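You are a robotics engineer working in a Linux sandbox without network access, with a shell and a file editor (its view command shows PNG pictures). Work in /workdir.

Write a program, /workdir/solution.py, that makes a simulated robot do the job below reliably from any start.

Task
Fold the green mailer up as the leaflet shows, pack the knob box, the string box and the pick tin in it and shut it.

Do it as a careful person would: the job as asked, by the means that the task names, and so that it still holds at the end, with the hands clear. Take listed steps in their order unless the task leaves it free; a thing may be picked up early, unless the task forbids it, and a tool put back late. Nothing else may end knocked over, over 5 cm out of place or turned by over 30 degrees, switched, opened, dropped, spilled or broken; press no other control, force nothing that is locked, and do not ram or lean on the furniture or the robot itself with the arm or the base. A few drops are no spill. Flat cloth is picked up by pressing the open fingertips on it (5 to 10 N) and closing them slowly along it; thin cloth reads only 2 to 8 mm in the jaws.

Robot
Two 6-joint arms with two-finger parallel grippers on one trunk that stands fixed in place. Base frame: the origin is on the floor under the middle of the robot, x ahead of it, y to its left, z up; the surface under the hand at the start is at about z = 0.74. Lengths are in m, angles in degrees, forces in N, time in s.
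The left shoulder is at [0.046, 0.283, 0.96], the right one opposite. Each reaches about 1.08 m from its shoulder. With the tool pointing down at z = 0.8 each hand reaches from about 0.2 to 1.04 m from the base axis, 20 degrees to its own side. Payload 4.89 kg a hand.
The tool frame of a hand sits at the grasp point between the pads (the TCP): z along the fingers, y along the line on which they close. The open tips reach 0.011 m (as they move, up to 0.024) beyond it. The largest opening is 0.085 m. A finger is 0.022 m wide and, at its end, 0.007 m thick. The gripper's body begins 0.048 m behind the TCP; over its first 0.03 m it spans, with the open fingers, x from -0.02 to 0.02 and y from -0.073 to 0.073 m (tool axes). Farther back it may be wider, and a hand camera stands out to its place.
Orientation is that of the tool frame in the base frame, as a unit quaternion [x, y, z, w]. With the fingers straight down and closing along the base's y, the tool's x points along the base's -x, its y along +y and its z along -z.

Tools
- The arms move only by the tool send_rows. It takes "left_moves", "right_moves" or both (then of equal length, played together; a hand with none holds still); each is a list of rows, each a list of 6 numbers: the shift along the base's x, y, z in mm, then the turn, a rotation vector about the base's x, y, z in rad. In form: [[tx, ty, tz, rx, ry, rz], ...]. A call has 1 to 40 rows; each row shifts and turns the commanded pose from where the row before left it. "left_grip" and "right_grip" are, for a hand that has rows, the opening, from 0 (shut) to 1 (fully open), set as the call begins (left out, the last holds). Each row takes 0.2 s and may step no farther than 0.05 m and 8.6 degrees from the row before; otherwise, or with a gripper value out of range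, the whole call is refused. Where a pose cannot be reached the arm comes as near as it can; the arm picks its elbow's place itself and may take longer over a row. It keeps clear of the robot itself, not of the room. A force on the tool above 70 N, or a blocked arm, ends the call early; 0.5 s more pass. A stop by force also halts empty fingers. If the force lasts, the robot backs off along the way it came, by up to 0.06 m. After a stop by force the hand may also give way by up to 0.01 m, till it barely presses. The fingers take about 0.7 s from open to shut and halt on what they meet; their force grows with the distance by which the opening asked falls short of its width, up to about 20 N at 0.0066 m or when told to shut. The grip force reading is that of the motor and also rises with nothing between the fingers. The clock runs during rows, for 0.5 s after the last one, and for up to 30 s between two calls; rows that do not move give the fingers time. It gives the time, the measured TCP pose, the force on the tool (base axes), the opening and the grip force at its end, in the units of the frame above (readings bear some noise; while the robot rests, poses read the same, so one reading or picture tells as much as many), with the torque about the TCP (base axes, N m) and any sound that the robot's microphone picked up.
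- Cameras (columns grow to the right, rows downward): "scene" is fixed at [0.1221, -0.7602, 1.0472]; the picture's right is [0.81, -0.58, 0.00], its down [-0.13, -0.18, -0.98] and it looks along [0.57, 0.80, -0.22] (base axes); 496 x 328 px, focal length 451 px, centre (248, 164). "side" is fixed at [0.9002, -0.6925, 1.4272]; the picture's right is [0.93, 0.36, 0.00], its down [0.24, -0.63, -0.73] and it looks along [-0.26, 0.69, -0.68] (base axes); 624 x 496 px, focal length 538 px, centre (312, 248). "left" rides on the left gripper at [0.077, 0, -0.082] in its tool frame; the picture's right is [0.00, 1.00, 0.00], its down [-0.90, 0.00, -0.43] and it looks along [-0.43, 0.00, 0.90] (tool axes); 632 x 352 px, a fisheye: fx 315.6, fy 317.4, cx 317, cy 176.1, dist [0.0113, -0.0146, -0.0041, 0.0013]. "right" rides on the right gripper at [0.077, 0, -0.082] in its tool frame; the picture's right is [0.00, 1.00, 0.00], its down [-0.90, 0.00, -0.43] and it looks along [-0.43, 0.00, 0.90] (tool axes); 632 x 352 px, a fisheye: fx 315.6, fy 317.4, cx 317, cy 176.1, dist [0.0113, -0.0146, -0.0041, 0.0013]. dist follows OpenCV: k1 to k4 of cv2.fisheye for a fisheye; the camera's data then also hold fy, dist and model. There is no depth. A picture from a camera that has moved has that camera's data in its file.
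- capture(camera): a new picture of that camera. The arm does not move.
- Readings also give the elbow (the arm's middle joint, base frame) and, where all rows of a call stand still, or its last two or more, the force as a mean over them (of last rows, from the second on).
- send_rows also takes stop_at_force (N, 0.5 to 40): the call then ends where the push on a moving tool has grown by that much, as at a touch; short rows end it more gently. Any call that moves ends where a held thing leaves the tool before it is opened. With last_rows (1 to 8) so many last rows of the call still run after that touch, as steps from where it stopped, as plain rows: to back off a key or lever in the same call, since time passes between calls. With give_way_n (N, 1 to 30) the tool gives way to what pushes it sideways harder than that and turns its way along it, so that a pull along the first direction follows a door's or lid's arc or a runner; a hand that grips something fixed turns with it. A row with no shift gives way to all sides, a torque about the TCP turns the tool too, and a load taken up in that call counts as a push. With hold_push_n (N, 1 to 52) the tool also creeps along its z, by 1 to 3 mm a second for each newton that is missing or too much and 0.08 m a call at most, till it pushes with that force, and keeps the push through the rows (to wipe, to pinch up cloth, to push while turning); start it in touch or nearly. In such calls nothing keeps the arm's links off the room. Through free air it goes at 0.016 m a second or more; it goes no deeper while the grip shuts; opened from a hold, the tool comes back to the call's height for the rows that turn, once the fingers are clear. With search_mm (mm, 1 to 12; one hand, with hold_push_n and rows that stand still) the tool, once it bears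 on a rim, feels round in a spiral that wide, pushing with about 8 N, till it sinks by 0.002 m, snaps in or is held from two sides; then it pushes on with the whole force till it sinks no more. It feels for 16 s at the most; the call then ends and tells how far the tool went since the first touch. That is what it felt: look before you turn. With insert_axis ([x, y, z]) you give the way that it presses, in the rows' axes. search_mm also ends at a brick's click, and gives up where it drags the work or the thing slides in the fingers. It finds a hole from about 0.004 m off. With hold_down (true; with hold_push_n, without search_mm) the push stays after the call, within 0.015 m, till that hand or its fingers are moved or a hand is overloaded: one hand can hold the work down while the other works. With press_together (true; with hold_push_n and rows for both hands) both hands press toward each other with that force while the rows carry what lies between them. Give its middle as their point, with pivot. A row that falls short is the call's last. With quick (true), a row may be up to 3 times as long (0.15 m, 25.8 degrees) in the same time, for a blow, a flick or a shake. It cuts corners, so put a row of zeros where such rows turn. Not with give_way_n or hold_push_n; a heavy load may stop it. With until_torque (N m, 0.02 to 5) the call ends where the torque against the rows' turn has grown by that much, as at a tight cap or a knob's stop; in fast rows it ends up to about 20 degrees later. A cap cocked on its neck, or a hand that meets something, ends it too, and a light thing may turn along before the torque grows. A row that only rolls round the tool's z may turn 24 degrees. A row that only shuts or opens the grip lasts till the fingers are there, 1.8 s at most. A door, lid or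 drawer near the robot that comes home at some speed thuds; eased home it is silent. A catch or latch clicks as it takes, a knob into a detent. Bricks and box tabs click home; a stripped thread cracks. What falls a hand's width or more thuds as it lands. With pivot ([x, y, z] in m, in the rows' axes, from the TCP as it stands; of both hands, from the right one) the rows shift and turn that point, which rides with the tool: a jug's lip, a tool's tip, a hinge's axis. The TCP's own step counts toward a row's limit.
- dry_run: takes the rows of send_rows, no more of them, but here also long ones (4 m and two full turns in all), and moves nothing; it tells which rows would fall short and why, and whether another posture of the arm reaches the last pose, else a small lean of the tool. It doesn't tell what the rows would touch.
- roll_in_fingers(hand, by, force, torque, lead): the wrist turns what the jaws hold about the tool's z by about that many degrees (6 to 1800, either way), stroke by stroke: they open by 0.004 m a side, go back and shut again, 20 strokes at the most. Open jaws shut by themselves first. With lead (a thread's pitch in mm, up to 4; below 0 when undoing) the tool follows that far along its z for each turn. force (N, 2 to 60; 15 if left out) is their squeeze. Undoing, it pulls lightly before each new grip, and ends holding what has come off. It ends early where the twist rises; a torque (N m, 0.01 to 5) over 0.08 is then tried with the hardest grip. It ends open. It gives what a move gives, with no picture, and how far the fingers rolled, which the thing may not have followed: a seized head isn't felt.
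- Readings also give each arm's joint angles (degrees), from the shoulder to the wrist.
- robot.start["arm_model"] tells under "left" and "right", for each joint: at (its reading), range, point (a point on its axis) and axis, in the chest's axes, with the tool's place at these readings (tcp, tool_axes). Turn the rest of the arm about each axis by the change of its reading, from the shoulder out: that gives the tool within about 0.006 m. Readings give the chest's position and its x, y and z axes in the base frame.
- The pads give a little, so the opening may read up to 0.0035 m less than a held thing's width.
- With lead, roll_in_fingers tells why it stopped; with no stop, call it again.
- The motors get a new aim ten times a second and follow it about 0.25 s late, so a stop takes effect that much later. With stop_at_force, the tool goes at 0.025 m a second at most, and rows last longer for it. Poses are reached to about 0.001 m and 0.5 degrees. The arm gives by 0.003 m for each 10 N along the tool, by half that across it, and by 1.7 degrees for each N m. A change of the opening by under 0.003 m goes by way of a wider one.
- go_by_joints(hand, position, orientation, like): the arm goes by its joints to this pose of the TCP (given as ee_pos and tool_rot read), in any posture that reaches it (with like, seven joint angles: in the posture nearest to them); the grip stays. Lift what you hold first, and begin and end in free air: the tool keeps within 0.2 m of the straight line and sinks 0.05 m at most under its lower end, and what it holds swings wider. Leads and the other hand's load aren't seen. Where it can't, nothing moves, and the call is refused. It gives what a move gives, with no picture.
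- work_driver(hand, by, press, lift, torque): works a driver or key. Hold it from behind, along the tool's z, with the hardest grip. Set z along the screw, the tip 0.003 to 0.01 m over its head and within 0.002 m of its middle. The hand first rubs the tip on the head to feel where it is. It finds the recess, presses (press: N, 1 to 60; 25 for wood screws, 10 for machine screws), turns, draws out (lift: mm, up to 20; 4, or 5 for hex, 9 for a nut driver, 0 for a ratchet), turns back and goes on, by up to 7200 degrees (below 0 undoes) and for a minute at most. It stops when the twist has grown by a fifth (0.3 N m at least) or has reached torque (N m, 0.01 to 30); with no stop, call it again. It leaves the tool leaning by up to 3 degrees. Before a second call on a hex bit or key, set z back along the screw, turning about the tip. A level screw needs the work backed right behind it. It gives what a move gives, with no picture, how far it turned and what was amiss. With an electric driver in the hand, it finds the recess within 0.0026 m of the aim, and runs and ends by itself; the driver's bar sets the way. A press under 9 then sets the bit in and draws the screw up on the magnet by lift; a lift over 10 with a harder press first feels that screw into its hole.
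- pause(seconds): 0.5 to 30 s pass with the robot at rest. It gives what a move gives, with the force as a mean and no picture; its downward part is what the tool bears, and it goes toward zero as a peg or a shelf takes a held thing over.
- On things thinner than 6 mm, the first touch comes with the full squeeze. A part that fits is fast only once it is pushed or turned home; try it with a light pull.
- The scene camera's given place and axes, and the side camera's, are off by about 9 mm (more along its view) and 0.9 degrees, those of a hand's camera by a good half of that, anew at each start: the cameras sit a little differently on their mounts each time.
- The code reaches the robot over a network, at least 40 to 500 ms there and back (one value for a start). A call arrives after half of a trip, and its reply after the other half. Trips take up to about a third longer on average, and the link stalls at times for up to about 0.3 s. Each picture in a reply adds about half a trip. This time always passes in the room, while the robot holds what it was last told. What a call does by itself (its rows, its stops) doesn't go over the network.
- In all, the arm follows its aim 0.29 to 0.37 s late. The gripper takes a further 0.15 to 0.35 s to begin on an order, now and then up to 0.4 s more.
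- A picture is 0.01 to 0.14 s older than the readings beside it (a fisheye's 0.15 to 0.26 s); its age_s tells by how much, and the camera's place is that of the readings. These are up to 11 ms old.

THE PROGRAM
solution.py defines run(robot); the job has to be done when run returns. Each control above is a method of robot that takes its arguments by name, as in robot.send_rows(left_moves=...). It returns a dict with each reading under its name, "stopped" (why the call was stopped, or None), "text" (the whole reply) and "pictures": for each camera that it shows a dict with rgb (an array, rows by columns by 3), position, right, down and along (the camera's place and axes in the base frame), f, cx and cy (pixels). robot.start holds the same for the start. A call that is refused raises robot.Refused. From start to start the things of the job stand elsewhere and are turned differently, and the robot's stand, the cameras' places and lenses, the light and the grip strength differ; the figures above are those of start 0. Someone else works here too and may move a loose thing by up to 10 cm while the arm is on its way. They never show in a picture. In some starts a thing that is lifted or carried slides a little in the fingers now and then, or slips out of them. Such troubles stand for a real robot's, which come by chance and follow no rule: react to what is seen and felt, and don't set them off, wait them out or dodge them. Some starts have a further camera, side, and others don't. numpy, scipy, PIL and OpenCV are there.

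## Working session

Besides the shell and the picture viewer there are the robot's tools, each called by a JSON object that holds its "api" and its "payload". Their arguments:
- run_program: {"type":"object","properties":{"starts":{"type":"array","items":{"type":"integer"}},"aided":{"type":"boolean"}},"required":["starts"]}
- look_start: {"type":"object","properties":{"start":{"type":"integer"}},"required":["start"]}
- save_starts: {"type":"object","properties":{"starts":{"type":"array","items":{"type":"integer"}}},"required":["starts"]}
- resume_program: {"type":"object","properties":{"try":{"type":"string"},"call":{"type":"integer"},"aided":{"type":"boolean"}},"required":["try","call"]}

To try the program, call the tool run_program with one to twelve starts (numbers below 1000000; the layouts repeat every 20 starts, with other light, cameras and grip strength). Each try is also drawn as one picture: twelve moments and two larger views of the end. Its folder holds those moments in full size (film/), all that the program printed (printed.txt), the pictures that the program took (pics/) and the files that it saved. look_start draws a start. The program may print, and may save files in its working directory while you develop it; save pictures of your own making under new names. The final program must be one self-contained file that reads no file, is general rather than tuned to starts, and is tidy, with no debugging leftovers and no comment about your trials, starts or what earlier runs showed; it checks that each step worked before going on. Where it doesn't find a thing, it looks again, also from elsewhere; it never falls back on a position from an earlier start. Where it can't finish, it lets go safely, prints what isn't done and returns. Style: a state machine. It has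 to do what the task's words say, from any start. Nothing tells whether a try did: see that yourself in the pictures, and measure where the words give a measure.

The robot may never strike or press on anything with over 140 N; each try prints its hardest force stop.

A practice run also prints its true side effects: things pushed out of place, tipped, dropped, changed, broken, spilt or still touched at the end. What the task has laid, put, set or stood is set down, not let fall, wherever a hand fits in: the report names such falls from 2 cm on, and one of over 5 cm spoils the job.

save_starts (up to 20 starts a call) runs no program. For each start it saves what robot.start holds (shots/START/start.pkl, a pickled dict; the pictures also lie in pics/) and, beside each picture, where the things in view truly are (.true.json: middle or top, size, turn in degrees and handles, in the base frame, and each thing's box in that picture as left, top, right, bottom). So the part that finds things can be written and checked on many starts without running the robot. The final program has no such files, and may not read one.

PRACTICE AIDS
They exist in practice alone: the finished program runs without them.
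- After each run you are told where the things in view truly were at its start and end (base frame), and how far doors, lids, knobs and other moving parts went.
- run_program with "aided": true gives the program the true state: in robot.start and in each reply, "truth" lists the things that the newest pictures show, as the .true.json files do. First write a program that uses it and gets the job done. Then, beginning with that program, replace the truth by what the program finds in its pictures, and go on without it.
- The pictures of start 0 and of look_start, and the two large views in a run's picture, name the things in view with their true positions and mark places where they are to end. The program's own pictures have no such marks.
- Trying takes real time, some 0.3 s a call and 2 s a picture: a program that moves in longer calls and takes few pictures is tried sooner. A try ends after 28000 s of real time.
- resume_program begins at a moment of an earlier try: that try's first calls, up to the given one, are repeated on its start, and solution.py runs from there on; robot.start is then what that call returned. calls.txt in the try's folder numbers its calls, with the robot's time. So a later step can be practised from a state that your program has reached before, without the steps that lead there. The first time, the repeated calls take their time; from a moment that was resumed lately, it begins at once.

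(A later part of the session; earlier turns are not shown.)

```bash
cd /workdir/work; wc -l src/*; ls /workdir/runs | tail -30; cat src/p7_states.py
```

```text
   41 src/p0_head.py
  118 src/p1_model.py
  175 src/p2_vision.py
  149 src/p3_table.py
  146 src/p4_layout.py
  164 src/p5_arms.py
  277 src/p6_job.py
  539 src/p7_states.py
 1609 total
040_start100
040_start102
040_start103
040_start109
040_start112
040_start114
041_start100
041_start101
041_start102
041_start103
041_start104
041_start106
041_start107
041_start109
041_start110
041_start111
041_start112
041_start114
042_start100
042_start102
042_start105
042_start106
042_start107
042_start108
042_start112
042_start113
042_start114
042_start115
042_start116
042_start117


class Job(Workplace):
    """The states of the job. Each looks first, does what is missing and checks the result."""

    attempt = 0

    # ------------------------------------------------------------ getting ready

    def survey(self):
        arms, wider = self.arms, 40 * self.attempt
        arms.move({hand: [(*arms.tip(hand)[:2], 380)] for hand in HANDS}, step=40, rest=0, grip=85)
        views = self.views_from(*({"left": ((x + wider, 120 + wider, z), stance(lean, left)),
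                                   "right": ((x + wider, y, z), stance(lean, right))}
                                  for x, y, z, lean, left, right in (
                                      (420, -280, 400, (18, 0), FORWARD, FORWARD),
                                      (550, -330, 370, (0, 5), (0, 1), (0, -1)),
                                      (580, -220, 370, (0, 0), FORWARD, FORWARD))))
        plan = self.find_blank(views, self.mounts.values())
        self.items = {item: plan.find_item(item) for item in ITEMS}
        for item in ITEMS:
            require(self.items[item] is not None, f"the {item.name} is not to be seen")
        self.layout = Layout(plan, self.mailer.pose, self.items)
        self.route = self.layout.route(self.mailer.pose, self.layout.work_pose(self.items), self.items)

    def find_blank(self, views, mounts=()):
        plan = Plan(views)
        self.mailer = Mailer(plan.find_blank()[0])
        self.mailer.fit(views, mounts=mounts)
        require(self.mailer.fit(views, mounts=mounts) > 0.6, "the flat mailer is not to be seen")
        return plan

    def clear_space(self):
        layout, goal = self.layout, self.route[-1]
        needed = np.vstack([layout.swept(self.route), placed(NEEDS_ROOM, goal)])
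        self.arms.go("right", ((480, -430, 300), stance(camera=FORWARD)), step=40, rest=0)
        for item in ITEMS:
            gap = layout.distance_to([footprint(item, self.items[item])])
            if layout.in_the_way(gap, needed, self.mailer.pose) or layout.least(gap, placed(NEEDS_ROOM, goal)) < 9:
                pose = layout.parking_pose(item, self.items, needed, goal)
                height = self.pick(item, 0, self.grip_margin())
                rotation = stance(camera=-heading(pose[2]))
                self.carry(item, ((*pose[:2], height + 38), rotation), (*pose[:2], height + 14))
                self.set_down(item, pose[:2], height, rotation)
                self.items[item] = pose
                self.arms.go("left", (*pose[:2], 90))
                require(fit_item(item, [self.capture("left")], pose[:2]) is not None,
                        f"the {item.name} is not where it was put")

    def grip_margin(self):
        return (8, 8, 4)[self.attempt % 3]

    def place_blank(self):
        """Slide and turn the blank to its work pose, stroke by stroke, under two fingertips."""
        via, goal = placed(PIVOT, self.route[1]), self.route[-1]
        for _ in range(7):
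            pose = self.look_at_blank()
            pose[2] = self.route[0][2] + wrap(pose[2] - self.route[0][2])
            left_to_turn = goal[2] - pose[2]
            if abs(left_to_turn) < 3 and np.linalg.norm(pose[:2] - goal[:2]) < 9:
                return
            spots, turn = choose_spots(pose[2], left_to_turn)
            stations = [pose]
            if abs(left_to_turn) > 15:
                stations += [pose_about(via, pose[2]), pose_about(via, pose[2] + turn)]
            if abs(left_to_turn - turn) < 1 or len(stations) == 1:
                stations.append(goal)
            self.slide_blank(dict(zip(HANDS, spots)), stations)
            self.route[0] = stations[-1]
        raise StepFailed("the mailer does not follow the fingers")

    def look_at_blank(self):
        x, y = placed(PIVOT, self.mailer.pose)
        self.find_blank(self.views_from({
            hand: ((min(x, 640), y - 170 * side, 230), stance((8, -12 * side), FORWARD))
            for hand, side in SIDE_OF.items()}))
        return self.mailer.pose.copy()

    def slide_blank(self, spots, stations):
        arms = self.arms
        rotations = {hand: stance((-4, -8 * side), FORWARD) for hand, side in SIDE_OF.items()}
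        for heights, step in (((70, 18), 30), ((3,), 4)):
            for hand in HANDS:
                arms.use_tip(hand)
                arms.resync(hand)
            arms.move({hand: [((*placed(spots[hand], stations[0]), z), rotations[hand]) for z in heights]
                       for hand in HANDS}, step, grip=0)
        there = self.mailer.fit([self.capture(hand) for hand in HANDS]) > 0.4
        if there and np.linalg.norm(self.mailer.pose[:2] - stations[0][:2]) < 10:
            require(arms.press({hand: (ANY, ANY, 18) for hand in HANDS}, stride=4, tolerance=5),
                    "the fingers do not bear on the mailer")
            poses = [pose for a, b in zip(stations, stations[1:]) for pose in between(a, b)[1:]]
            arms.move({hand: [(*placed(spots[hand], pose), arms.aim(hand)[0][2]) for pose in poses]
                       for hand in HANDS}, step=4.5)
            self.mailer.pose = stations[-1].copy()
        arms.move({hand: [arms.aim(hand)[0] + (0, 0, 40)] for hand in HANDS}, rest=0)

    def fetch_items(self):
        """The right hand draws in whatever lies too far off for the left one."""
        arms, rotation = self.arms, stance((-25, 0), FORWARD)
        for item in [item for item in ITEMS if not within_reach(self.items[item], 10)]:
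            arms.use_tip("right")
            for force in (5, 8, None):
                arms.hop("right", (*self.items[item][:2], 80), rotation, 150, grip=0)
                pose = Plan([self.capture("right")]).find_item(item)
                require(pose is not None, f"the {item.name} is not where it was seen")
                self.items[item] = pose
                if force is None or within_reach(pose, 10):
                    break
                place = self.layout.nearer_place(item, self.items, self.mailer.pose)
                self.drag("right", (pose[0] + 10, pose[1], item.height), place - pose[:2], force)
                self.items[item][:2] = place
            arms.shift("right", (0, 0, 70), rest=0)
            require(within_reach(pose, 10), f"the {item.name} is out of reach")

    def calibrate(self):
        """Refine both cameras' mounts and the blank's pose from close views all round it."""
        self.in_place = True
        places = [lambda s: ((150 * s, 20, 200), stance((0, 14))),
                  lambda s: ((170 * s, 70, 190), stance((0, 0), (s, 0.5))), standby]
        views = self.views_from(*({hand: place(side) for hand, side in SIDE_OF.items()} for place in places))
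        self.find_blank(views, self.mounts.values())

    # ------------------------------------------------------------ long walls

    def lift_edge(self, side, panel, edge, length, push, angle):
        """Get a flat flap off the table: push on its cut edge and draw that up along its arc."""
        hand, arms, rotation = HAND_ON[side], self.arms, stance()
        inward = -np.array([*SHAPE.panels[SHAPE.index[panel]].outward, 0.0])
        spot = np.array([*edge, 0]) - inward * (tip_extent(rotation, inward) + 4)
        arms.use_tip(hand)
        arms.hop(hand, spot + (0, 0, 10), rotation, 70, grip=0)
        arms.settle(hand, spot + (0, 0, 0.3), rotation, step=3)
        arms.press({hand: (ANY, ANY, 3)}, tolerance=1.5)
        arms.press({hand: np.where(inward, -push * inward, (ANY, ANY, 2))}, 2.5, 1.7, rounds=10)
        start = arms.aim(hand)[0]
        arc = [start + inward * length * (1 - cos) + (0, 0, 0.6 + length * sin)
               for cos, sin in heading(np.linspace(0, angle, 13)[1:])]
        arms.go(hand, *arc, rest=3)
        arms.go(hand, (*(start - 8 * inward)[:2], arc[-1][2]), step=8)

    def crease(self, hand, outward):
        """Press a long wall that is folded inward down till its crease is set."""
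        arms = self.arms
        corners = arms.aim(hand)[1].apply([(x, y, 0) for x in (-11, 11) for y in (-7, 7)])
        for _ in range(9):
            tip, force = arms.tip(hand), arms.force(hand)
            _, y, z = (tip + corners).T
            angle = np.degrees(np.arctan2(z - 3.1, y * outward - 51.6)).max()
            if angle > 160 or force[2] > 34:
                return
            slide = 0.2 * (force[1] - 0.25 * outward * force[2]) - outward * np.clip(tip[1] * outward - 6.6, 0, 2.5)
            arms.shift(hand, (0.2 * force[0], slide, -np.clip(0.7 * (161 - angle), 2.5, 6)), step=3, rest=3)

    def fold_front(self):
        arms, folds, rotation = self.arms, self.mailer.folds, stance((15, 0))
        self.steady(RIGHT, floor_hold(0, 32, (-25, 5), 8), {"front": (0, 104)})
        if folds["front"] < 14:
            self.lift_edge(RIGHT, "front", (28, -112.2), 60.5, 18, 50)
            self.inspect(RIGHT, {"front": (0, 50)})
            require(folds["front"] >= 14, "the front wall did not come off the table")
        self.hold(LEFT, floor_hold(0, 32, (-25, 5), 3))

        def wall(angles, radius):
            return [on_flap((60, -51.6, 1.5), (0, -1, 0), (0, 0, 1), a, radius, rotation) for a in angles]

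        under = min(20, self.mailer.point("front", 0, -112)[2] - 4)
        arms.go("right", ((150, -138, 70), rotation), (60, -138, 50), (60, -135, under))
        arms.go("right", (60, -115, under), (60, -100, 32), (60, -85, 42),
                *wall(np.linspace(80, 137, 9), 50), step=8, rest=3)
        self.crease("right", -1)
        arms.go("right", *wall(np.linspace(140, 75, 8), 46), (60, -110, 60), (170, -100, 90), rest=0)
        folds.update({"front": 90, ("front ear", RIGHT): -38, ("front ear", LEFT): -38})
        self.inspect(RIGHT, {"front": (10, 104)})
        require(folds["front"] > 82, "the front wall does not stand")

    def bend_tuck(self):
        """Give the tuck flap its bend; it is then also the handle by which the lid is raised."""
        arms, folds = self.arms, self.mailer.folds
        self.steady(RIGHT, floor_hold(-25, 140, (-25, -5), -8), {"tuck": (0, 70)})
        if folds["tuck"] < 14:
            arms.go("right", (180, 267, 90), rest=0)
            self.lift_edge(RIGHT, "tuck", (0, 267), 54.5, 17, 50)
            arms.go("right", (180, 267, 90), rest=0)
            self.inspect(RIGHT, {"tuck": (0, 50)})
            require(folds["tuck"] >= 14, "the tuck flap did not come off the table")
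        self.hold(LEFT, floor_hold(-25, 140, (-25, -5), -2))
        under = min(17, self.mailer.point("tuck", 0, 267)[2] - 4)
        arms.go("right", ((180, 280, 90), stance()), (0, 286, 45), rest=0)
        arms.go("right", (0, 284, under), (0, 270, under), (0, 256, 29), (0, 242, 37),
                on_flap((0, 212.3, 1.5), (0, 1, 0), (0, 0, 1), 92, 38, stance()), step=6, rest=3)
        arms.go("right", (0, 240, 38), (0, 255, 38), (0, 275, 38), (180, 267, 90), rest=0)
        self.inspect(RIGHT, {"tuck": (0, 70)})
        require(folds["tuck"] > 36, "the tuck flap did not take its bend")

    def raise_back(self):
        arms, folds = self.arms, self.mailer.folds

        def hook(angles):
            arm = (0, 167 - self.attempt, 36)
            return [((0, 62.6, 1.5) + Rotation.from_euler("x", a, degrees=True).apply(arm),
                     stance((0, np.interp(a, [10, 35], [15, 0])))) for a in angles]

        self.steady(RIGHT, floor_hold(-15, -8, (-25, -12), -2), {"back": (0, 50)})
        if folds["back"] < 24:
            arms.go("right", ((180, 280, 90), stance()), (0, 280, 38), rest=0)
            arms.go("right", *hook(np.linspace(folds["back"], 30, 7)), step=5, rest=0)
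            arms.go("right", *hook(np.linspace(35, 80, 10)), step=8, rest=3)
            arms.go("right", *hook(np.linspace(75, 38, 8)))
            arms.shift("right", (0, 45, 15), step=8, rest=0)
            arms.go("right", (200, 220, 150), (210, 30, 140), rest=0)
            self.inspect(RIGHT, {"back": (0, 50)})
        require(folds["back"] >= 24, "the back wall did not come off the table")

    def fold_back(self):
        arms, folds = self.arms, self.mailer.folds
        first, last = stance((10, 10)), stance((10, 24))

        def wall(angle, radius=138, rotation=first):
            return on_flap((20, 51.6, 1.5), (0, 1, 0), (0, 0, 1), angle, radius, rotation)

        if folds["back"] < 45:  # The lid's weight would tip the mailer over while no hand is on it.
            self.hold(RIGHT, flap_hold(RIGHT)._replace(force=(ANY, ANY, 10)))
        self.steady(RIGHT, flap_hold(LEFT), {"back": (14, 100)})
        corner = [(20, *((60.6, -20.5) + 161 * heading(a))) for a in np.linspace(22, 80, 9)]
        arms.go("right", (210, 30, 140), ((200, 235, 140), first), (20, 235, 120), *corner,
                *map(wall, np.linspace(88, 143, 9)), rest=3)
        arms.go("right", *[wall(143 - 6 * t, 138 - 88 * t, blend(first, last, 1.5 * t))
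                           for t in np.linspace(0, 1, 12)], rest=3)
        self.crease("right", 1)
        arms.go("right", *[wall(137, 138 - 88 * t, blend(first, last, 1.5 * t)) for t in np.linspace(1, 0, 8)],
                *map(wall, np.linspace(130, 80, 8)), (20, 95, 235), (200, 60, 235), rest=0)
        folds.update({"back": 88, "lid": 0, ("back ear", RIGHT): -30, ("back ear", LEFT): -30})
        self.inspect(RIGHT, {"back": (14, 104), "front": (60, 104)})
        require(folds["back"] > 77, "the back wall does not stand")

    # ------------------------------------------------------------ ears and side walls

    def fold_ears(self, side):
        hand, arms, folds = HAND_ON[side], self.arms, self.mailer.folds

        def back_ear(angle):
            rotation = stance((45 * side, np.interp(angle, [0, 90], [5, -20])))
            return on_flap((95 * side, 51.6, 14), (side, 0, 0), (0, -1, 0), angle, 33, rotation)

        def front_ear(angle):
            rotation = stance(heading(angle)[::-1] * [25 * side, -8])
            return on_flap((95 * side, -51.6, 12), (side, 0, 0), (0, 1, 0), angle, 33, rotation)

        self.inspect(side)
        for name, ear, approach in (
            ("back ear", back_ear, [((200 * side, 115, 60), back_ear(-60)[1]), (120 * side, 115, 20)]),
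            ("front ear", front_ear, [((170 * side, -110, 70), stance()),
                                      ((110 * side, -115, 30), front_ear(-60)[1])]),
        ):
            panel = (name, side)
            self.steady(side, flap_hold(-side))
            for bend in (170, 175, 180):
                if folds[panel] > 87:
                    break
                arms.go(hand, *approach, *map(ear, np.linspace(-60, bend, 22)), rest=3)
                arms.go(hand, *map(ear, np.linspace(bend, 60, 8)), (170 * side, -15, 50), rest=0)
                self.inspect(side, {SHAPE.panels[SHAPE.index[panel]].parent: (72, 98), panel: (-60, 120)})
            require(82 < folds[panel] < 108, f"a {name} does not stay folded in")

    def square_walls(self, side):
        """Stand both long walls upright, so that the side wall fits between them."""
        hand, arms, mailer = HAND_ON[side], self.arms, self.mailer
        for extra in (0, 2, 4, None):
            self.steady(side, inside_hold(-side), {"back": (70, 100), "front": (70, 100)})
            wing = mailer.point("lid", 0, 175)[1]
            if (mailer.folds["front"] > 87.5 and 50 < wing < 57) or extra is None:
                break
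            if mailer.folds["front"] <= 87.5:
                arms.go(hand, ((170 * side, -90, 70), stance((25 * side, -10))), (76 * side, -90, 50),
                        (76 * side, -70, 50))
                arms.go(hand, (76 * side, -60.5 + extra, 50), step=2, touch=2.5)
                arms.go(hand, (76 * side, -90, 50), (190 * side, -90, 80), rest=0)
            if not 50 < wing < 57:
                start, end = (100, 65.5 - extra) if wing > 54 else (20, 40.5 + extra)
                arms.go(hand, ((200 * side, start, 125), stance((55 * side, 0))), (120 * side, start, 125),
                        (120 * side, (start + end) / 2, 125))
                arms.settle(hand, (120 * side, end, 125), stance((55 * side, 0)), step=3, rest=3)
                arms.go(hand, (120 * side, (start + end) / 2, 125), (200 * side, (start + end) / 2, 125), rest=0)
        require(min(mailer.folds["front"], mailer.folds["back"]) > 85, "the long walls do not stay upright")

    def fold_side(self, side):
        hand, arms, folds = HAND_ON[side], self.arms, self.mailer.folds
        outer, top, inner = ((name, side) for name in ("outer", "top", "inner"))

        def leaning(angle):
            return Rotation.from_euler("y", angle * side, degrees=True) * stance((0, -10))

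        def about_hinge(angle, radius):
            x, z = (98.3, 1.5) + radius * heading(angle)
            return (x * side, -8, z), leaning(55)

        def over_top(angle):
            rotation = leaning(np.interp(angle, [20, 120], [55, 15]))
            return on_flap((98.3 * side, -8, 62.8), (0, 0, 1), (-side, 0, 0), angle, 17, rotation)

        self.inspect(side)
        self.square_walls(side)
        if folds.get(outer, 0) < 25 and self.mailer.point(inner, 226 * side, 0)[2] < 11:
            self.lift_edge(side, inner, (225.6 * side, -25), 60, 10, 57)
            self.inspect(side, {inner: (0, 50)})
            require(folds[inner] > 9, "the side wall did not come off the table")
        arms.go(hand, ((250 * side, -8, 40), leaning(55)), rest=0)
        if folds.get(outer, 0) < 25:
            arms.go(hand, (244 * side, -8, 19), (240 * side, -8, 11),
                    *[about_hinge(a, np.interp(a, [4, 10, 25, 80], [119, 113, 108, 100]))
                      for a in np.linspace(4, 90, 16)], about_hinge(70, 105), about_hinge(45, 115), rest=0)
        arms.go(hand, *map(about_hinge, (25, 12, 14), (115, 95, 58)),
                *[about_hinge(a, 52) for a in np.linspace(18, 78, 10)], step=15)
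        arms.resync(hand)
        arms.go(hand, *map(over_top, np.linspace(0, 122, 13)), step=6, rest=3)
        arms.go(hand, *map(over_top, np.linspace(100, 0, 6)), (115 * side, -8, 42), rest=0)
        outer_finger = np.sign(leaning(0).apply([0, 1, 0])[0]) * side
        arms.use_tip(hand, 40, 20 * outer_finger)
        arms.go(hand, (130 * side, -8, 28), rest=5, grip=40)
        arms.go(hand, (122 * side, -8, 48), (103 * side, -8, 52), ((101.5 * side, -8, 45), leaning(25)),
                ((101 * side, -8, 22), leaning(0)), step=4, turn=4, rest=3)
        clicks = arms.clicks
        for _ in range(3):  # Lift the tab over the floor, then draw it down into its slot.
            for opening, height in ((28, 21), (18, 25), (12, 28), (0, 28), (0, 17), (22, 20)):
                arms.use_tip(hand, max(opening, 9), max(opening, 9.6) / 2 * outer_finger)
                arms.go(hand, (100 * side, -8, height), step=2, rest=4, grip=opening)
            if arms.clicks > clicks:
                break
        self.press_tab_home(side)
        folds.update({outer: 90, top: 88, inner: 92} if arms.clicks > clicks else {top: 45, inner: 65})
        self.inspect(side, {outer: (30, 96)})
        require(arms.clicks > clicks and folds[outer] > 84, "the side wall did not lock")

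    def press_tab_home(self, side):
        hand, arms = HAND_ON[side], self.arms
        arms.use_tip(hand)
        arms.go(hand, (95 * side, -8, 80), (130 * side, -30, 85), rest=0)
        arms.go(hand, ((130 * side, -30, 85), stance((0, -10), (side, 0))), (93 * side, -15, 80),
                (93 * side, -15, 72), grip=0)
        arms.resync(hand)
        for height in (66, 64, 62, 60):
            arms.go(hand, (93 * side, -15, height), step=2, rest=3)
            if arms.force(hand)[2] > 9:
                break
        arms.go(hand, (93 * side, -15, 80), (160 * side, -35, 100), rest=0)

    # ------------------------------------------------------------ packing

    @staticmethod
    def way_in(x):
        """Past the front wall and under the tuck flap, down into the mailer."""
        steep = stance((0, -30))
        return [((x, -30, 92), steep), ((x, -4, 80), steep), ((x, -2, 50), steep), ((x, 1, 34), stance((0, -22)))]

    def look_inside(self, item):
        """The item's pose in the mailer, or None if it is not seen there."""
        self.arms.use_tip("left")
        self.arms.go("left", ((self.arms.tip("left")[0], -40, 150), stance((0, -15))),
                     ((0, -22, 150), stance()), grip=0)
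        view = self.capture("left")
        view.clear[:] = 1  # The fingers hide none of the floor, and an item in its shade is as dark as they.
        pose = Plan([view]).find_item(item)
        self.arms.go("left", ((0, -35, 140), stance((0, -28))), rest=0)
        if pose is not None:
            self.items[item] = pose
            if np.all(abs(self.item_pose(item)[:2]) < (90, 50)):
                return self.item_pose(item)
        return None

    def pose_inside(self, item):
        pose = self.look_inside(item)
        require(pose is not None, f"the {item.name} is not in the mailer")
        return pose

    def pack(self, item, end):
        """Set the item down in the mailer and slide it to that end (0: leave it in the middle)."""
        arms = self.arms
        self.inspect(RIGHT)
        arms.go("right", ((270, -60, 140), stance((15, -12))), rest=0)
        if not self.attempt or self.look_inside(item) is None:
            x = 20 * end if end else self.middle_of_gap()
            height = self.pick(item, 22, self.grip_margin())
            point, rotation = arms.aim("left")
            self.carry(item, *self.detour(point, rotation, point[2])[::-1],
                       ((-260, -30, point[2]), stance((0, -22))), (-170, -30, point[2]))
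            self.carry(item, ((-150, -30, 92), stance((0, -30))), *self.way_in(x))
            self.set_down(item, (x, 1), height + CARD, stance((0, -22)))
            arms.go("left", *self.way_in(x)[::-1], rest=0)
        pose = self.pose_inside(item)
        if end:
            self.slide_inside(item, pose, end, 81)
        arms.go("left", (-170, -40, 130), rest=0)

    def slide_inside(self, item, pose, end, goal):
        """Draw a packed item along till it reaches that far toward that end; gives how far it does."""
        for force in (5, 8, None):
            reach = (footprint(item, pose)[:, 0] * end).max()
            if abs(goal - reach) < 5 or force is None:
                return reach
            x, by = pose[0] - 10 * end, end * (goal - reach)
            self.arms.go("left", *self.way_in(x), rest=0)
            self.drag("left", (x, np.clip(pose[1] + 8, 0, 14), CARD + item.height), (by, 0), force)
            self.arms.go("left", *self.way_in(x + by)[::-1], rest=0)
            pose = self.pose_inside(item)

    def close_up(self):
        """Draw the outer items toward the middle one, for the lid's wings come down beside them."""
        if self.attempt:
            self.inspect(RIGHT)
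            self.arms.go("right", ((270, -60, 140), stance((15, -12))), rest=0)
        for item, end in ((STRING_BOX, RIGHT), (PICK_TIN, LEFT)):
            reach = self.slide_inside(item, self.pose_inside(item), end, 70)
            require(reach < 81, f"the {item.name} lies in the way of the lid")
        self.arms.go("left", (-170, -40, 130), rest=0)

    def middle_of_gap(self):
        right, left = (footprint(item, self.item_pose(item))[:, 0] for item in (STRING_BOX, PICK_TIN))
        return (right.min() + left.max()) / 2

    # ------------------------------------------------------------ closing

    def fold_wing(self, side):
        hand, arms, folds, panel = HAND_ON[side], self.arms, self.mailer.folds, ("wing", side)

        def wing(angle):
            rotation = stance((55 * side, np.interp(angle, [0, 90], [5, -25])))
            return on_flap((87.1 * side, 51.6, 112), (side, 0, 0), (0, -1, 0), angle, 38, rotation)

        self.inspect(side)
        self.steady(side, pinch_hold(-side), {panel: (-20, 120)})
        for bend in (180, 186, 192):
            if folds[panel] > 88:
                break
            arms.go(hand, ((200 * side, -30, 130), stance((30 * side, 0))), ((200 * side, 95, 125), wing(-25)[1]),
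                    (125 * side, 95, 115), *map(wing, np.linspace(-25, bend, 22)), rest=3)
            arms.go(hand, *map(wing, np.linspace(bend, 70, 8)), (170 * side, 0, 120), rest=0)
            self.inspect(side, {panel: (-20, 120)})
        require(85 < folds[panel] < 110, "a wing of the lid does not stay folded in")

    def shut(self):
        """Take the tuck flap between the open fingers, lead it in behind the front wall and press."""
        arms, folds, gap = self.arms, self.mailer.folds, 34

        def leaning(angle):
            return stance((0, -angle), (1, 0))

        def on_lid(angle, radius):
            return np.array([0, *((50.5, 62.4) + radius * heading(90 + angle))])

        def on_tuck(lid, tuck, lean):
            return on_flap(on_lid(lid, 99.8), (0, 0, 1), (0, -1, 0), lid + tuck, 31, leaning(lean), 7)

        far_finger = np.sign(leaning(0).apply([0, 1, 0])[1])
        self.inspect(RIGHT)
        if folds["lid"] < 60:
            self.steady(RIGHT, rim_hold(LEFT))
            arms.use_tip("right", gap, -far_finger * (gap / 2 + 3.5))
            arms.go("right", ((190, 0, 240), leaning(0)), (0, 50, 240), on_tuck(-5, 22, 0), on_tuck(0, 47, 0),
                    grip=gap)
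            arms.resync("right")
            arms.go("right", *map(on_tuck, (4, 8, 20, 35, 48, 58, 66), (70, 90, 95, 104, 120, 121, 121),
                                  (0, 5, 5, 10, 18, 28, 35)), step=3.5, rest=3)
            arms.use_tip("right", gap, far_finger * gap / 2)
            arms.go("right", (on_lid(69, 72), leaning(15)), (on_lid(73, 84), leaning(0)), step=3, turn=4)
        else:
            arms.use_tip("right", gap, far_finger * gap / 2)
            arms.go("right", ((190, -33, 140), leaning(0)), (0, -33, 140), (0, -33, 115), grip=gap)
        arms.settle("right", (0, -33, 60), leaning(0), step=2, touch=12)
        down = arms.tip("right")[2] < 66
        arms.go("right", (0, -33, 90), step=15, rest=0)
        if down and self.holds:  # The tuck flap has pushed the front wall out on its way down.
            arms.go("right", (35, -80, 85), (35, -80, 52), (35, -73, 52), step=15)
            arms.settle("right", (35, -61, 52), leaning(0), step=2, touch=3)
            arms.go("right", (35, -80, 52), (35, -80, 100), step=15, rest=0)
        arms.go("right", (35, -45, 115), (130, -33, 125), rest=0)
        self.stand_by(LEFT)
        require(self.lid_lies_flat() and down, "the lid does not stay shut")

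    def lid_lies_flat(self):
        """Whether no card is seen to stand up over the far front corner of the box."""
        mailer, shut = self.mailer, {"front": 88, "back": 90, "lid": 90, "tuck": 115}
        mailer.folds.update(shut)
        view = self.inspect(RIGHT, {"lid": (0, 94)})[0]
        if mailer.folds["lid"] < 60:
            return False
        mailer.folds.update(shut)
        mailer.fit([view])
        above = np.array([(*p, 75) for p in placed(lattice(-86, -80, -48, -40, 3), mailer.pose)])
        return sample(view.green, view.project(above)).mean() < 0.4


State = namedtuple("State", "goal action tries")
STATES = (
    State("find the mailer and the parts", Job.survey, 3),
    State("make room for the work", Job.clear_space, 6),
    State("turn the mailer to the robot", Job.place_blank, 3),
    State("bring the parts within reach", Job.fetch_items, 2),
    State("measure the mailer's place", Job.calibrate, 2),
    State("fold up the front wall", Job.fold_front, 4),
    State("bend the tuck flap", Job.bend_tuck, 4),
    State("raise the back wall", Job.raise_back, 3),
    State("fold up the back wall", Job.fold_back, 3),
    State("fold in the right ears", lambda job: job.fold_ears(RIGHT), 3),
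    State("fold in the left ears", lambda job: job.fold_ears(LEFT), 3),
    State("lock the right side wall", lambda job: job.fold_side(RIGHT), 4),
    State("lock the left side wall", lambda job: job.fold_side(LEFT), 4),
    State("pack the string box", lambda job: job.pack(STRING_BOX, RIGHT), 6),
    State("pack the pick tin", lambda job: job.pack(PICK_TIN, LEFT), 6),
    State("pack the knob box", lambda job: job.pack(KNOB_BOX, 0), 6),
    State("make room for the lid's wings", Job.close_up, 2),
    State("fold in the right wing", lambda job: job.fold_wing(RIGHT), 3),
    State("fold in the left wing", lambda job: job.fold_wing(LEFT), 3),
    State("shut the lid", Job.shut, 3),
)


def work_through(job, index=0):
    """Run the states in turn, each again where it fails; gives the states that are not done."""
    while index < len(STATES) and job.attempt < STATES[index].tries:
        try:
            STATES[index].action(job)
            index, job.attempt = index + 1, 0
        except StepFailed as failure:
            print(f"Could not {STATES[index].goal}: {failure}.")
            job.attempt += 1
            try:
                job.back_off(let_go=job.attempt == STATES[index].tries)
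            except StepFailed as trouble:
                print(f"Could not take the hands away: {trouble}.")
    return STATES[index:]


def run(robot):
    undone = work_through(Job(robot))
    if undone:
        print("Not done: " + ", ".join(state.goal for state in undone) + ".")
    else:
        print("The mailer is folded, packed and shut.")
```

```bash
cd /workdir/work; cat src/p5_arms.py src/p6_job.py
```

```text
# ---------------------------------------------------------------- moving the hands

def stance(lean=(0, 0), camera=(0, -1)):
    """Fingers down with the camera on that side, the hand leaning toward x and y by `lean`."""
    x, z = unit([*camera, 0]), np.array([0, 0, -1.0])
    upright = Rotation.from_matrix(np.array([x, np.cross(z, x), z]).T)
    return Rotation.from_rotvec(np.radians([-lean[1], lean[0], 0])) * upright


def blend(a, b, part):
    return Rotation.from_rotvec((b * a.inv()).as_rotvec() * min(part, 1)) * a


def tip_extent(rotation, direction, thickness=14):
    """How far the fingertips stand out from their middle in that direction."""
    return abs(rotation.inv().apply(direction)) @ [11, thickness / 2, 0]


class Arms:
    """Moves the fingertips along paths that are given in the frame that `frame()` tells."""

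    def __init__(self, robot, frame):
        self.robot, self.frame, self.reading = robot, frame, robot.start
        self.sent = {hand: self.tcp(hand) for hand in HANDS}
        self.offset, self.clicks = {}, 0
        for hand in HANDS:
            self.use_tip(hand, 85)

    def use_tip(self, hand, opening=0, aside=0):
        """Steer by the point level with the tips at that opening, `aside` along the jaws' line."""
        self.offset[hand] = np.array([0, aside, np.sqrt(57.5 ** 2 - (opening / 2 - 5.7) ** 2) - 33.2])

    def tcp(self, hand):
        return (np.array(self.reading[hand + "_ee_pos"]) * 1000 - TABLE_TOP,
                Rotation.from_quat(self.reading[hand + "_tool_rot"]))

    def axes(self):
        x, y, yaw = self.frame()
        return np.array([x, y, 0]), Rotation.from_euler("z", yaw, degrees=True)

    def local(self, hand, pose):
        origin, turn = self.axes()
        return turn.inv().apply(pose[0] + pose[1].apply(self.offset[hand]) - origin), turn.inv() * pose[1]

    def tip(self, hand):
        return self.local(hand, self.tcp(hand))[0]

    def aim(self, hand):
        return self.local(hand, self.sent[hand])

    def force(self, hand):
        force = self.reading.get(hand + "_mean force", self.reading[hand + "_force"])
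        return self.axes()[1].inv().apply(force)

    def opening(self, hand):
        return self.reading[hand + "_gripper_width"] * 1000

    def resync(self, hand):
        """Count further moves from where the hand is, rather than from where it was sent."""
        self.sent[hand] = self.tcp(hand)

    def poses(self, paths, step, turn):
        """TCP poses, one for each row, along paths of points or (point, rotation) pairs."""
        origin, axes = self.axes()
        now, poses = {hand: self.aim(hand) for hand in paths}, {hand: [] for hand in paths}
        for i in range(max(map(len, paths.values()))):
            goals, count = {}, 1
            for hand, path in paths.items():
                goal = path[min(i, len(path) - 1)]
                point, rotation = goal if len(goal) == 2 else (goal, now[hand][1])
                goals[hand] = np.array(point, float), rotation
                count = max(count, np.ceil(np.linalg.norm(point - now[hand][0]) / step - 1e-6),
                            np.ceil(np.degrees((rotation * now[hand][1].inv()).magnitude()) / turn))
            for hand, (point, rotation) in now.items():
                for part in np.arange(1, count + 1) / count:
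                    tool = axes * blend(rotation, goals[hand][1], part)
                    tip = origin + axes.apply(point + (goals[hand][0] - point) * part)
                    poses[hand].append((tip - tool.apply(self.offset[hand]), tool))
            now = goals
        return poses

    def move(self, paths, step=30, turn=7, rest=2, grip=None, touch=None, carrying=False):
        """Run the hands' paths together; tells whether they ran to the end.

        They end early at a touch of that many N, or where a carried thing leaves the fingers.
        """
        options = {} if touch is None else {"stop_at_force": touch}
        if grip is not None:
            options.update({hand + "_grip": min(1.0, grip / 85) for hand in paths})
        poses = {hand: row + row[-1:] * rest for hand, row in self.poses(paths, step, turn).items()}
        for first in range(0, len(next(iter(poses.values()))), 40):
            batch = {hand: row[first:first + 40] for hand, row in poses.items()}
            if self.send(batch, options):
                continue
            lost = "left the tool" in self.reading["text"]
            reason = self.reading["stopped"]
            self.renew_holds(paths)
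            if (carrying and lost) or touch is not None:
                return False
            if not lost:
                raise StepFailed(f"a move was stopped ({reason})")
            done = first + np.argmin(sum(np.linalg.norm([p - self.sent[hand][0] for p, _ in row], axis=1)
                                         for hand, row in batch.items()))
            return self.move({hand: [self.local(hand, pose) for pose in row[done:]]
                              for hand, row in poses.items()}, step + 1, turn + 1, 1, grip)
        for hand in paths:
            if np.linalg.norm(self.tip(hand) - self.aim(hand)[0]) > 15 + np.linalg.norm(self.force(hand)):
                self.resync(hand)
                raise StepFailed(f"the {hand} hand did not get where it was sent")
        return True

    def send(self, poses, options):
        rows = {hand + "_moves": [[*map(float, b[0] - a[0]), *map(float, (b[1] * a[1].inv()).as_rotvec())]
                                  for a, b in zip([self.sent[hand]] + row, row)]
                for hand, row in poses.items()}
        try:
            self.reading = self.robot.send_rows(**rows, **options)
        except self.robot.Refused as refusal:
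            raise StepFailed(f"a move was refused ({refusal})") from refusal
        self.sent.update({hand: row[-1] for hand, row in poses.items()})
        self.clicks += "click" in self.reading["text"]
        return not self.reading["stopped"]

    def renew_holds(self, stopped_hands):
        """A stop takes the push off both hands: send the one that stood still back to its aim."""
        still = {hand: [self.aim(hand)] for hand in HANDS if hand not in stopped_hands
                 and np.linalg.norm(self.tip(hand) - self.aim(hand)[0]) > 3}
        for hand in HANDS:
            self.resync(hand)
        if still:
            self.send(self.poses(still, 30, 7), {})

    def go(self, hand, *path, **how):
        return self.move({hand: path}, **how)

    def shift(self, hand, by, **how):
        return self.go(hand, self.aim(hand)[0] + by, **how)

    def set_grip(self, hand, opening):
        self.shift(hand, (0, 0, 0), rest=5, grip=opening)

    def settle(self, hand, point, rotation, **how):
        self.resync(hand)
        return self.go(hand, (point, rotation), **how)

    def hop(self, hand, point, rotation, height, **how):
        """Rise to that height, cross over and come down on the point."""
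        upright = self.aim(hand)[1]
        self.resync(hand)
        x, y, z = self.tip(hand)
        self.go(hand, ((x, y, max(z, height)), upright), ((*point[:2], height), rotation), point, **how)

    def press(self, wanted, stride=3, tolerance=2, rounds=4):
        """Step until the forces on the hands are as wanted (nan: any); tells whether they are."""
        for left in range(rounds, -1, -1):
            errors = {hand: np.nan_to_num(self.force(hand) - force) for hand, force in wanted.items()}
            if max(abs(error).max() for error in errors.values()) < tolerance:
                return True
            if left:
                self.move({hand: [self.aim(hand)[0] + np.clip(error * [0.25, 0.25, 0.3], -stride, stride)]
                           for hand, error in errors.items()}, rest=3)
        return False


# ---------------------------------------------------------------- the job

ANY = np.nan
RIGHT, LEFT = 1, -1
HAND_ON = {RIGHT: "right", LEFT: "left"}
SIDE_OF = {"right": RIGHT, "left": LEFT}
FORWARD = (-1, 0)
Hold = namedtuple("Hold", "way spot rotation opening force")


def floor_hold(x, y, lean, pull):
    """The left fingertips on the open blank, drawing it against the other hand's push."""
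    return Hold([((x, y, 70), stance(lean))], (x, y, CARD), stance(lean), 0, (0, pull, 38))


def flap_hold(side):
    """Open fingers on the flat side wall."""
    rotation = stance((28 * side, 0), (side, 0))
    return Hold([((205 * side, -10, 70), rotation), ((155 * side, 0, 35), rotation)],
                (150 * side, 0, CARD), rotation, 85, (0, 0, 36))


def inside_hold(side):
    """Fingertips on the floor between the standing walls."""
    x, entry, rotation = 33 * side, stance((8 * side, -26)), stance((8 * side, -18))
    return Hold([((160 * side, -35, 95), entry), ((x, -30, 90), entry), ((x, -14, 66), entry)],
                (x, -8, CARD), rotation, 0, (4 * side, 0, 35))


def pinch_hold(side):
    """The finished side wall between the fingers."""
    rotation = stance((0, -18))
    return Hold([((190 * side, -50, 100), rotation), ((95 * side, -38, 80), rotation)],
                (95 * side, -26, 40), rotation, 34, (0, 0, 20))


def rim_hold(side):
    """Open fingers on top of the finished side wall, out of the lid's way."""
    rotation = stance((18 * side, 0), (side, 0))
    return Hold([((190 * side, -20, 110), rotation), ((103 * side, -3, 85), rotation)],
                (103 * side, -3, 61), rotation, 70, (0, 0, 22))


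def on_flap(hinge, flat, upward, angle, radius, rotation, thickness=14):
    """Waypoint with the fingertips on the back of a flap that is folded by that angle."""
    cos, sin = heading(angle)
    along = np.multiply(flat, cos) + np.multiply(upward, sin)
    normal = np.multiply(upward, cos) - np.multiply(flat, sin)
    return hinge + along * radius - normal * (CARD / 2 + tip_extent(rotation, normal, thickness)), rotation


def standby(side):
    """From here a hand is clear of the mailer at every stage and sees its own half of it."""
    return (190 * side, -30, 125), stance((15 * side, -12))


def require(condition, complaint):
    if not condition:
        raise StepFailed(complaint)


class Workplace:
    """What is known about the table, and the ways to look at, hold and carry the things on it."""

    def __init__(self, robot):
        self.robot = robot
        self.mailer = self.layout = self.route = None
        self.in_place = False
        self.arms = Arms(robot, self.frame)
        self.mounts = {hand: np.zeros(6) for hand in HANDS}
        self.items, self.holds = {}, {}

    def frame(self):
        return self.mailer.pose if self.in_place else np.zeros(3)

    def capture(self, hand):
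        return View(self.robot.capture(camera=hand)["pictures"][hand], hand, self.mounts[hand])

    def views_from(self, *places):
        views = []
        for place in places:
            self.arms.move({hand: [pose] for hand, pose in place.items()}, step=40)
            views += [self.capture(hand) for hand in place]
        return views

    def inspect(self, side, ranges=None):
        """Go to standby and bring the belief up to date; `ranges` bounds the creases in doubt."""
        hand, mailer, ranges = HAND_ON[side], self.mailer, ranges or {}
        self.release(hand)
        doubtful, views = SHAPE.borne_by(ranges), []
        for place in (standby(side), ((230 * side, -50, 220), stance((20 * side, -5)))):
            if np.linalg.norm(self.arms.tip(hand) - place[0]) > 12 or self.arms.opening(hand) > 2:
                self.arms.use_tip(hand)
                self.arms.settle(hand, *place, grip=0)
            views.append(self.capture(hand))
            if mailer.fit(views, without=doubtful) < 0.5:
                mailer.search(views[-1], doubtful)
                mailer.fit(views, without=doubtful)
            mailer.fit(views, self.loose_creases(), without=doubtful)
            seen = [mailer.measure(views, name, *limits) for name, limits in ranges.items()]
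            if mailer.fit(views, self.loose_creases()) > 0.55 and all(seen):
                return views
        raise StepFailed("the mailer cannot be made out")

    def loose_creases(self):
        folds = self.mailer.folds
        locked = [(name, side) for side in HAND_ON if folds.get(("inner", side), 0) > 85
                  for name in ("front ear", "back ear", "top", "inner")]
        return [name for name in folds if name not in locked]

    def holding(self, hand, hold):
        return (hand in self.holds and self.holds[hand].spot == hold.spot
                and np.linalg.norm((self.arms.tip(hand) - hold.spot)[:2]) < 8)

    def hold(self, side, hold):
        hand, arms = HAND_ON[side], self.arms
        if not self.holding(hand, hold):
            self.release(hand)
            pinch = hold.spot == pinch_hold(side).spot
            arms.use_tip(hand, 9 if pinch else hold.opening)
            arms.resync(hand)
            self.holds[hand] = hold
            arms.go(hand, *hold.way, (np.add(hold.spot, (0, 0, 14)), hold.rotation), grip=hold.opening)
            corner = 0 if pinch else tip_extent(hold.rotation, (0, 0, 1)) - 2.5
            arms.settle(hand, np.add(hold.spot, (0, 0, corner)), hold.rotation, step=5)
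            if pinch:
                arms.set_grip(hand, 0)
            else:
                arms.press({hand: (ANY, ANY, 10)}, tolerance=6)
            if abs(arms.opening(hand) - (10 if pinch else hold.opening)) > 4:
                self.release(hand)
                raise StepFailed("the fingers missed their place on the mailer")
        arms.press({hand: hold.force}, stride=6, tolerance=3, rounds=5)
        require(arms.force(hand)[2] > 0.5 * hold.force[2], "the mailer is not held down")

    def steady(self, side, hold, ranges=None):
        """Hold the mailer down with the other hand, and look at it with the hand on this side."""
        for _ in range(5):
            self.hold(-side, hold)
            self.inspect(side, ranges)
            if self.holding(HAND_ON[-side], hold):
                way_back = unplaced(self.route[-1][:2], self.mailer.pose)
                if np.linalg.norm(way_back) < 30 or hold.spot == rim_hold(-side).spot:
                    return
                self.arms.move({hand: [self.arms.aim(hand)[0] + (*way_back, 0)] for hand in HANDS}, step=4)
                self.mailer.pose[:2] = self.route[-1][:2]
        raise StepFailed("the mailer does not stay under the fingers")

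    def release(self, hand):
        hold, arms = self.holds.pop(hand, None), self.arms
        if hold:
            arms.press({hand: (0, 0, 5)}, stride=12, tolerance=4, rounds=2)
            if arms.opening(hand) < hold.opening - 10:
                arms.set_grip(hand, hold.opening)
            arms.go(hand, arms.aim(hand)[0] + (0, 0, 14), *hold.way[::-1])

    def stand_by(self, side):
        hand = HAND_ON[side]
        self.release(hand)
        self.arms.use_tip(hand)
        self.arms.settle(hand, *standby(side), grip=0)

    def back_off(self, let_go):
        """Take the free hands up off the work and then, if told to let go, a holding hand too."""
        arms = self.arms
        for hand in sorted(HANDS, key=lambda h: h in self.holds):
            if hand not in self.holds:
                rotation = arms.aim(hand)[1]
                arms.resync(hand)
                x, y, z = arms.tip(hand)
                arms.go(hand, (x, y, z), ((x, y, max(z, 85)), rotation), step=15, grip=arms.opening(hand) + 10)
                if self.in_place:
                    arms.go(hand, (230 * SIDE_OF[hand], y if y > 30 else min(y, -35), max(z, 100)))
            if self.in_place and (let_go or hand not in self.holds):
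                self.stand_by(SIDE_OF[hand])

    def search_item(self, item):
        """Look for the item over the whole table, from more and more places."""
        self.arms.shift("left", (0, 0, max(0, 260 - self.arms.tip("left")[2])))
        self.in_place, was_in_place, views = False, self.in_place, []
        try:
            for x, y in ((500, 150), (680, 150), (400, 250), (520, -60), (680, -80)):
                views += self.views_from({"left": ((x, y, 330), stance((10, 0), FORWARD))})
                pose = Plan(views).find_item(item)
                if pose is not None:
                    self.items[item] = pose
                    return
        finally:
            self.in_place = was_in_place
        raise StepFailed(f"the {item.name} is not to be seen")

    def item_pose(self, item):
        pose, frame = self.items[item], self.frame()
        return np.array([*unplaced(pose[:2], frame), pose[2] - frame[2]])

    def grip_side(self, item):
        """The end of the item over which the hand can lean."""
        pose = self.item_pose(item)

        def cost(end):
            hand = pose[:2] + np.outer([60, 100, 140], end)
            by_lid = self.in_place and np.any(np.all(abs(hand - [0, 15]) < [175, 85], 1))
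            return (placed(end, (0, 0, self.frame()[2])) @ [1, -0.3] + 5 * by_lid
                    + 5 * (self.layout.least(self.layout.headroom, placed(hand, self.frame())) < 30)
                    + 20 * (not within_reach(placed(hand[0], self.frame()))))

        return min(heading(pose[2] + np.array([0, 180])), key=cost)

    def detour(self, point, rotation, height):
        """Way from beside the mailer to a point, turning the hand where the lid is far off."""
        way = [((-300, -20, height), rotation)] if self.in_place else []
        if self.in_place and point[0] > -260:
            way.append(((-300, point[1], height), rotation))
        return way

    def pick(self, item, lean, margin):
        """Grip the item across its width with the left hand and lift it a little."""
        arms, first = self.arms, True
        arms.use_tip("left", item.width)
        for _ in range(5):
            end, before = self.grip_side(item), self.items[item]
            rotation, spot = stance(end * lean, end), self.item_pose(item)[:2] + 4 * end
            turned = (rotation * arms.aim("left")[1].inv()).magnitude() > 0.6
            way = self.detour(spot, rotation, 100) if first or turned else []
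            if way:
                way = self.detour(arms.tip("left") * [1, not first, 1], arms.aim("left")[1],
                                  max(100, arms.tip("left")[2]))[::-1] + way
            arms.resync("left")
            arms.go("left", *way, ((*spot, 90), rotation), (*spot, 48), grip=item.width + 2 * margin)
            pose, first = Plan([self.capture("left")]).find_item(item), False
            if pose is None:
                self.search_item(item)
                continue
            self.items[item] = pose
            if np.linalg.norm(pose[:2] - before[:2]) < 15 and abs(wrap(2 * (pose[2] - before[2]))) < 24:
                break
        else:
            raise StepFailed(f"the {item.name} is not where it was seen")
        along = heading(self.item_pose(item)[2])
        end = along * np.sign(along @ end)
        rotation, spot = stance(end * lean, end), self.item_pose(item)[:2] + 4 * end
        arms.settle("left", (*spot, item.height + 12), rotation)
        reached = arms.settle("left", (*spot, grip_height(item)), rotation, step=5, touch=8)
        if reached or arms.tip("left")[2] < grip_height(item) + 3:
            arms.set_grip("left", 0)
        height = arms.tip("left")[2]
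        require(abs(arms.opening("left") - item.width) < 3.5, f"the {item.name} was missed")
        self.carry(item, (*spot, height + 38))
        return height

    def carry(self, item, *path, **how):
        arrived = self.arms.go("left", *path, carrying=True, **how)
        require(abs(self.arms.opening("left") - item.width) < 4 and (arrived or "touch" in how),
                f"the {item.name} left the fingers")
        return arrived

    def drag(self, hand, spot, by, force=5):
        """Press the shut fingertips on an item's top at that spot and draw it along."""
        arms, rotation = self.arms, self.arms.aim(hand)[1]
        touching = np.add(spot, (0, 0, tip_extent(rotation, (0, 0, 1)) - 1))
        arms.go(hand, touching + (0, 0, 8))
        arms.settle(hand, touching, rotation, step=3, rest=3)
        arms.press({hand: (ANY, ANY, force)}, tolerance=1.5)
        arms.shift(hand, (*by, 0), step=3)
        arms.shift(hand, (0, 0, 8), rest=0)

    def set_down(self, item, spot, height, rotation):
        """Lower the item till it bears on what is under it, and open the fingers."""
        self.arms.resync("left")
        self.carry(item, ((*spot, height + 7), rotation), (*spot, height - 2), step=3, touch=3)
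        self.arms.set_grip("left", item.width + 8)


def grip_height(item):
    return max(7, item.height - 13)
```

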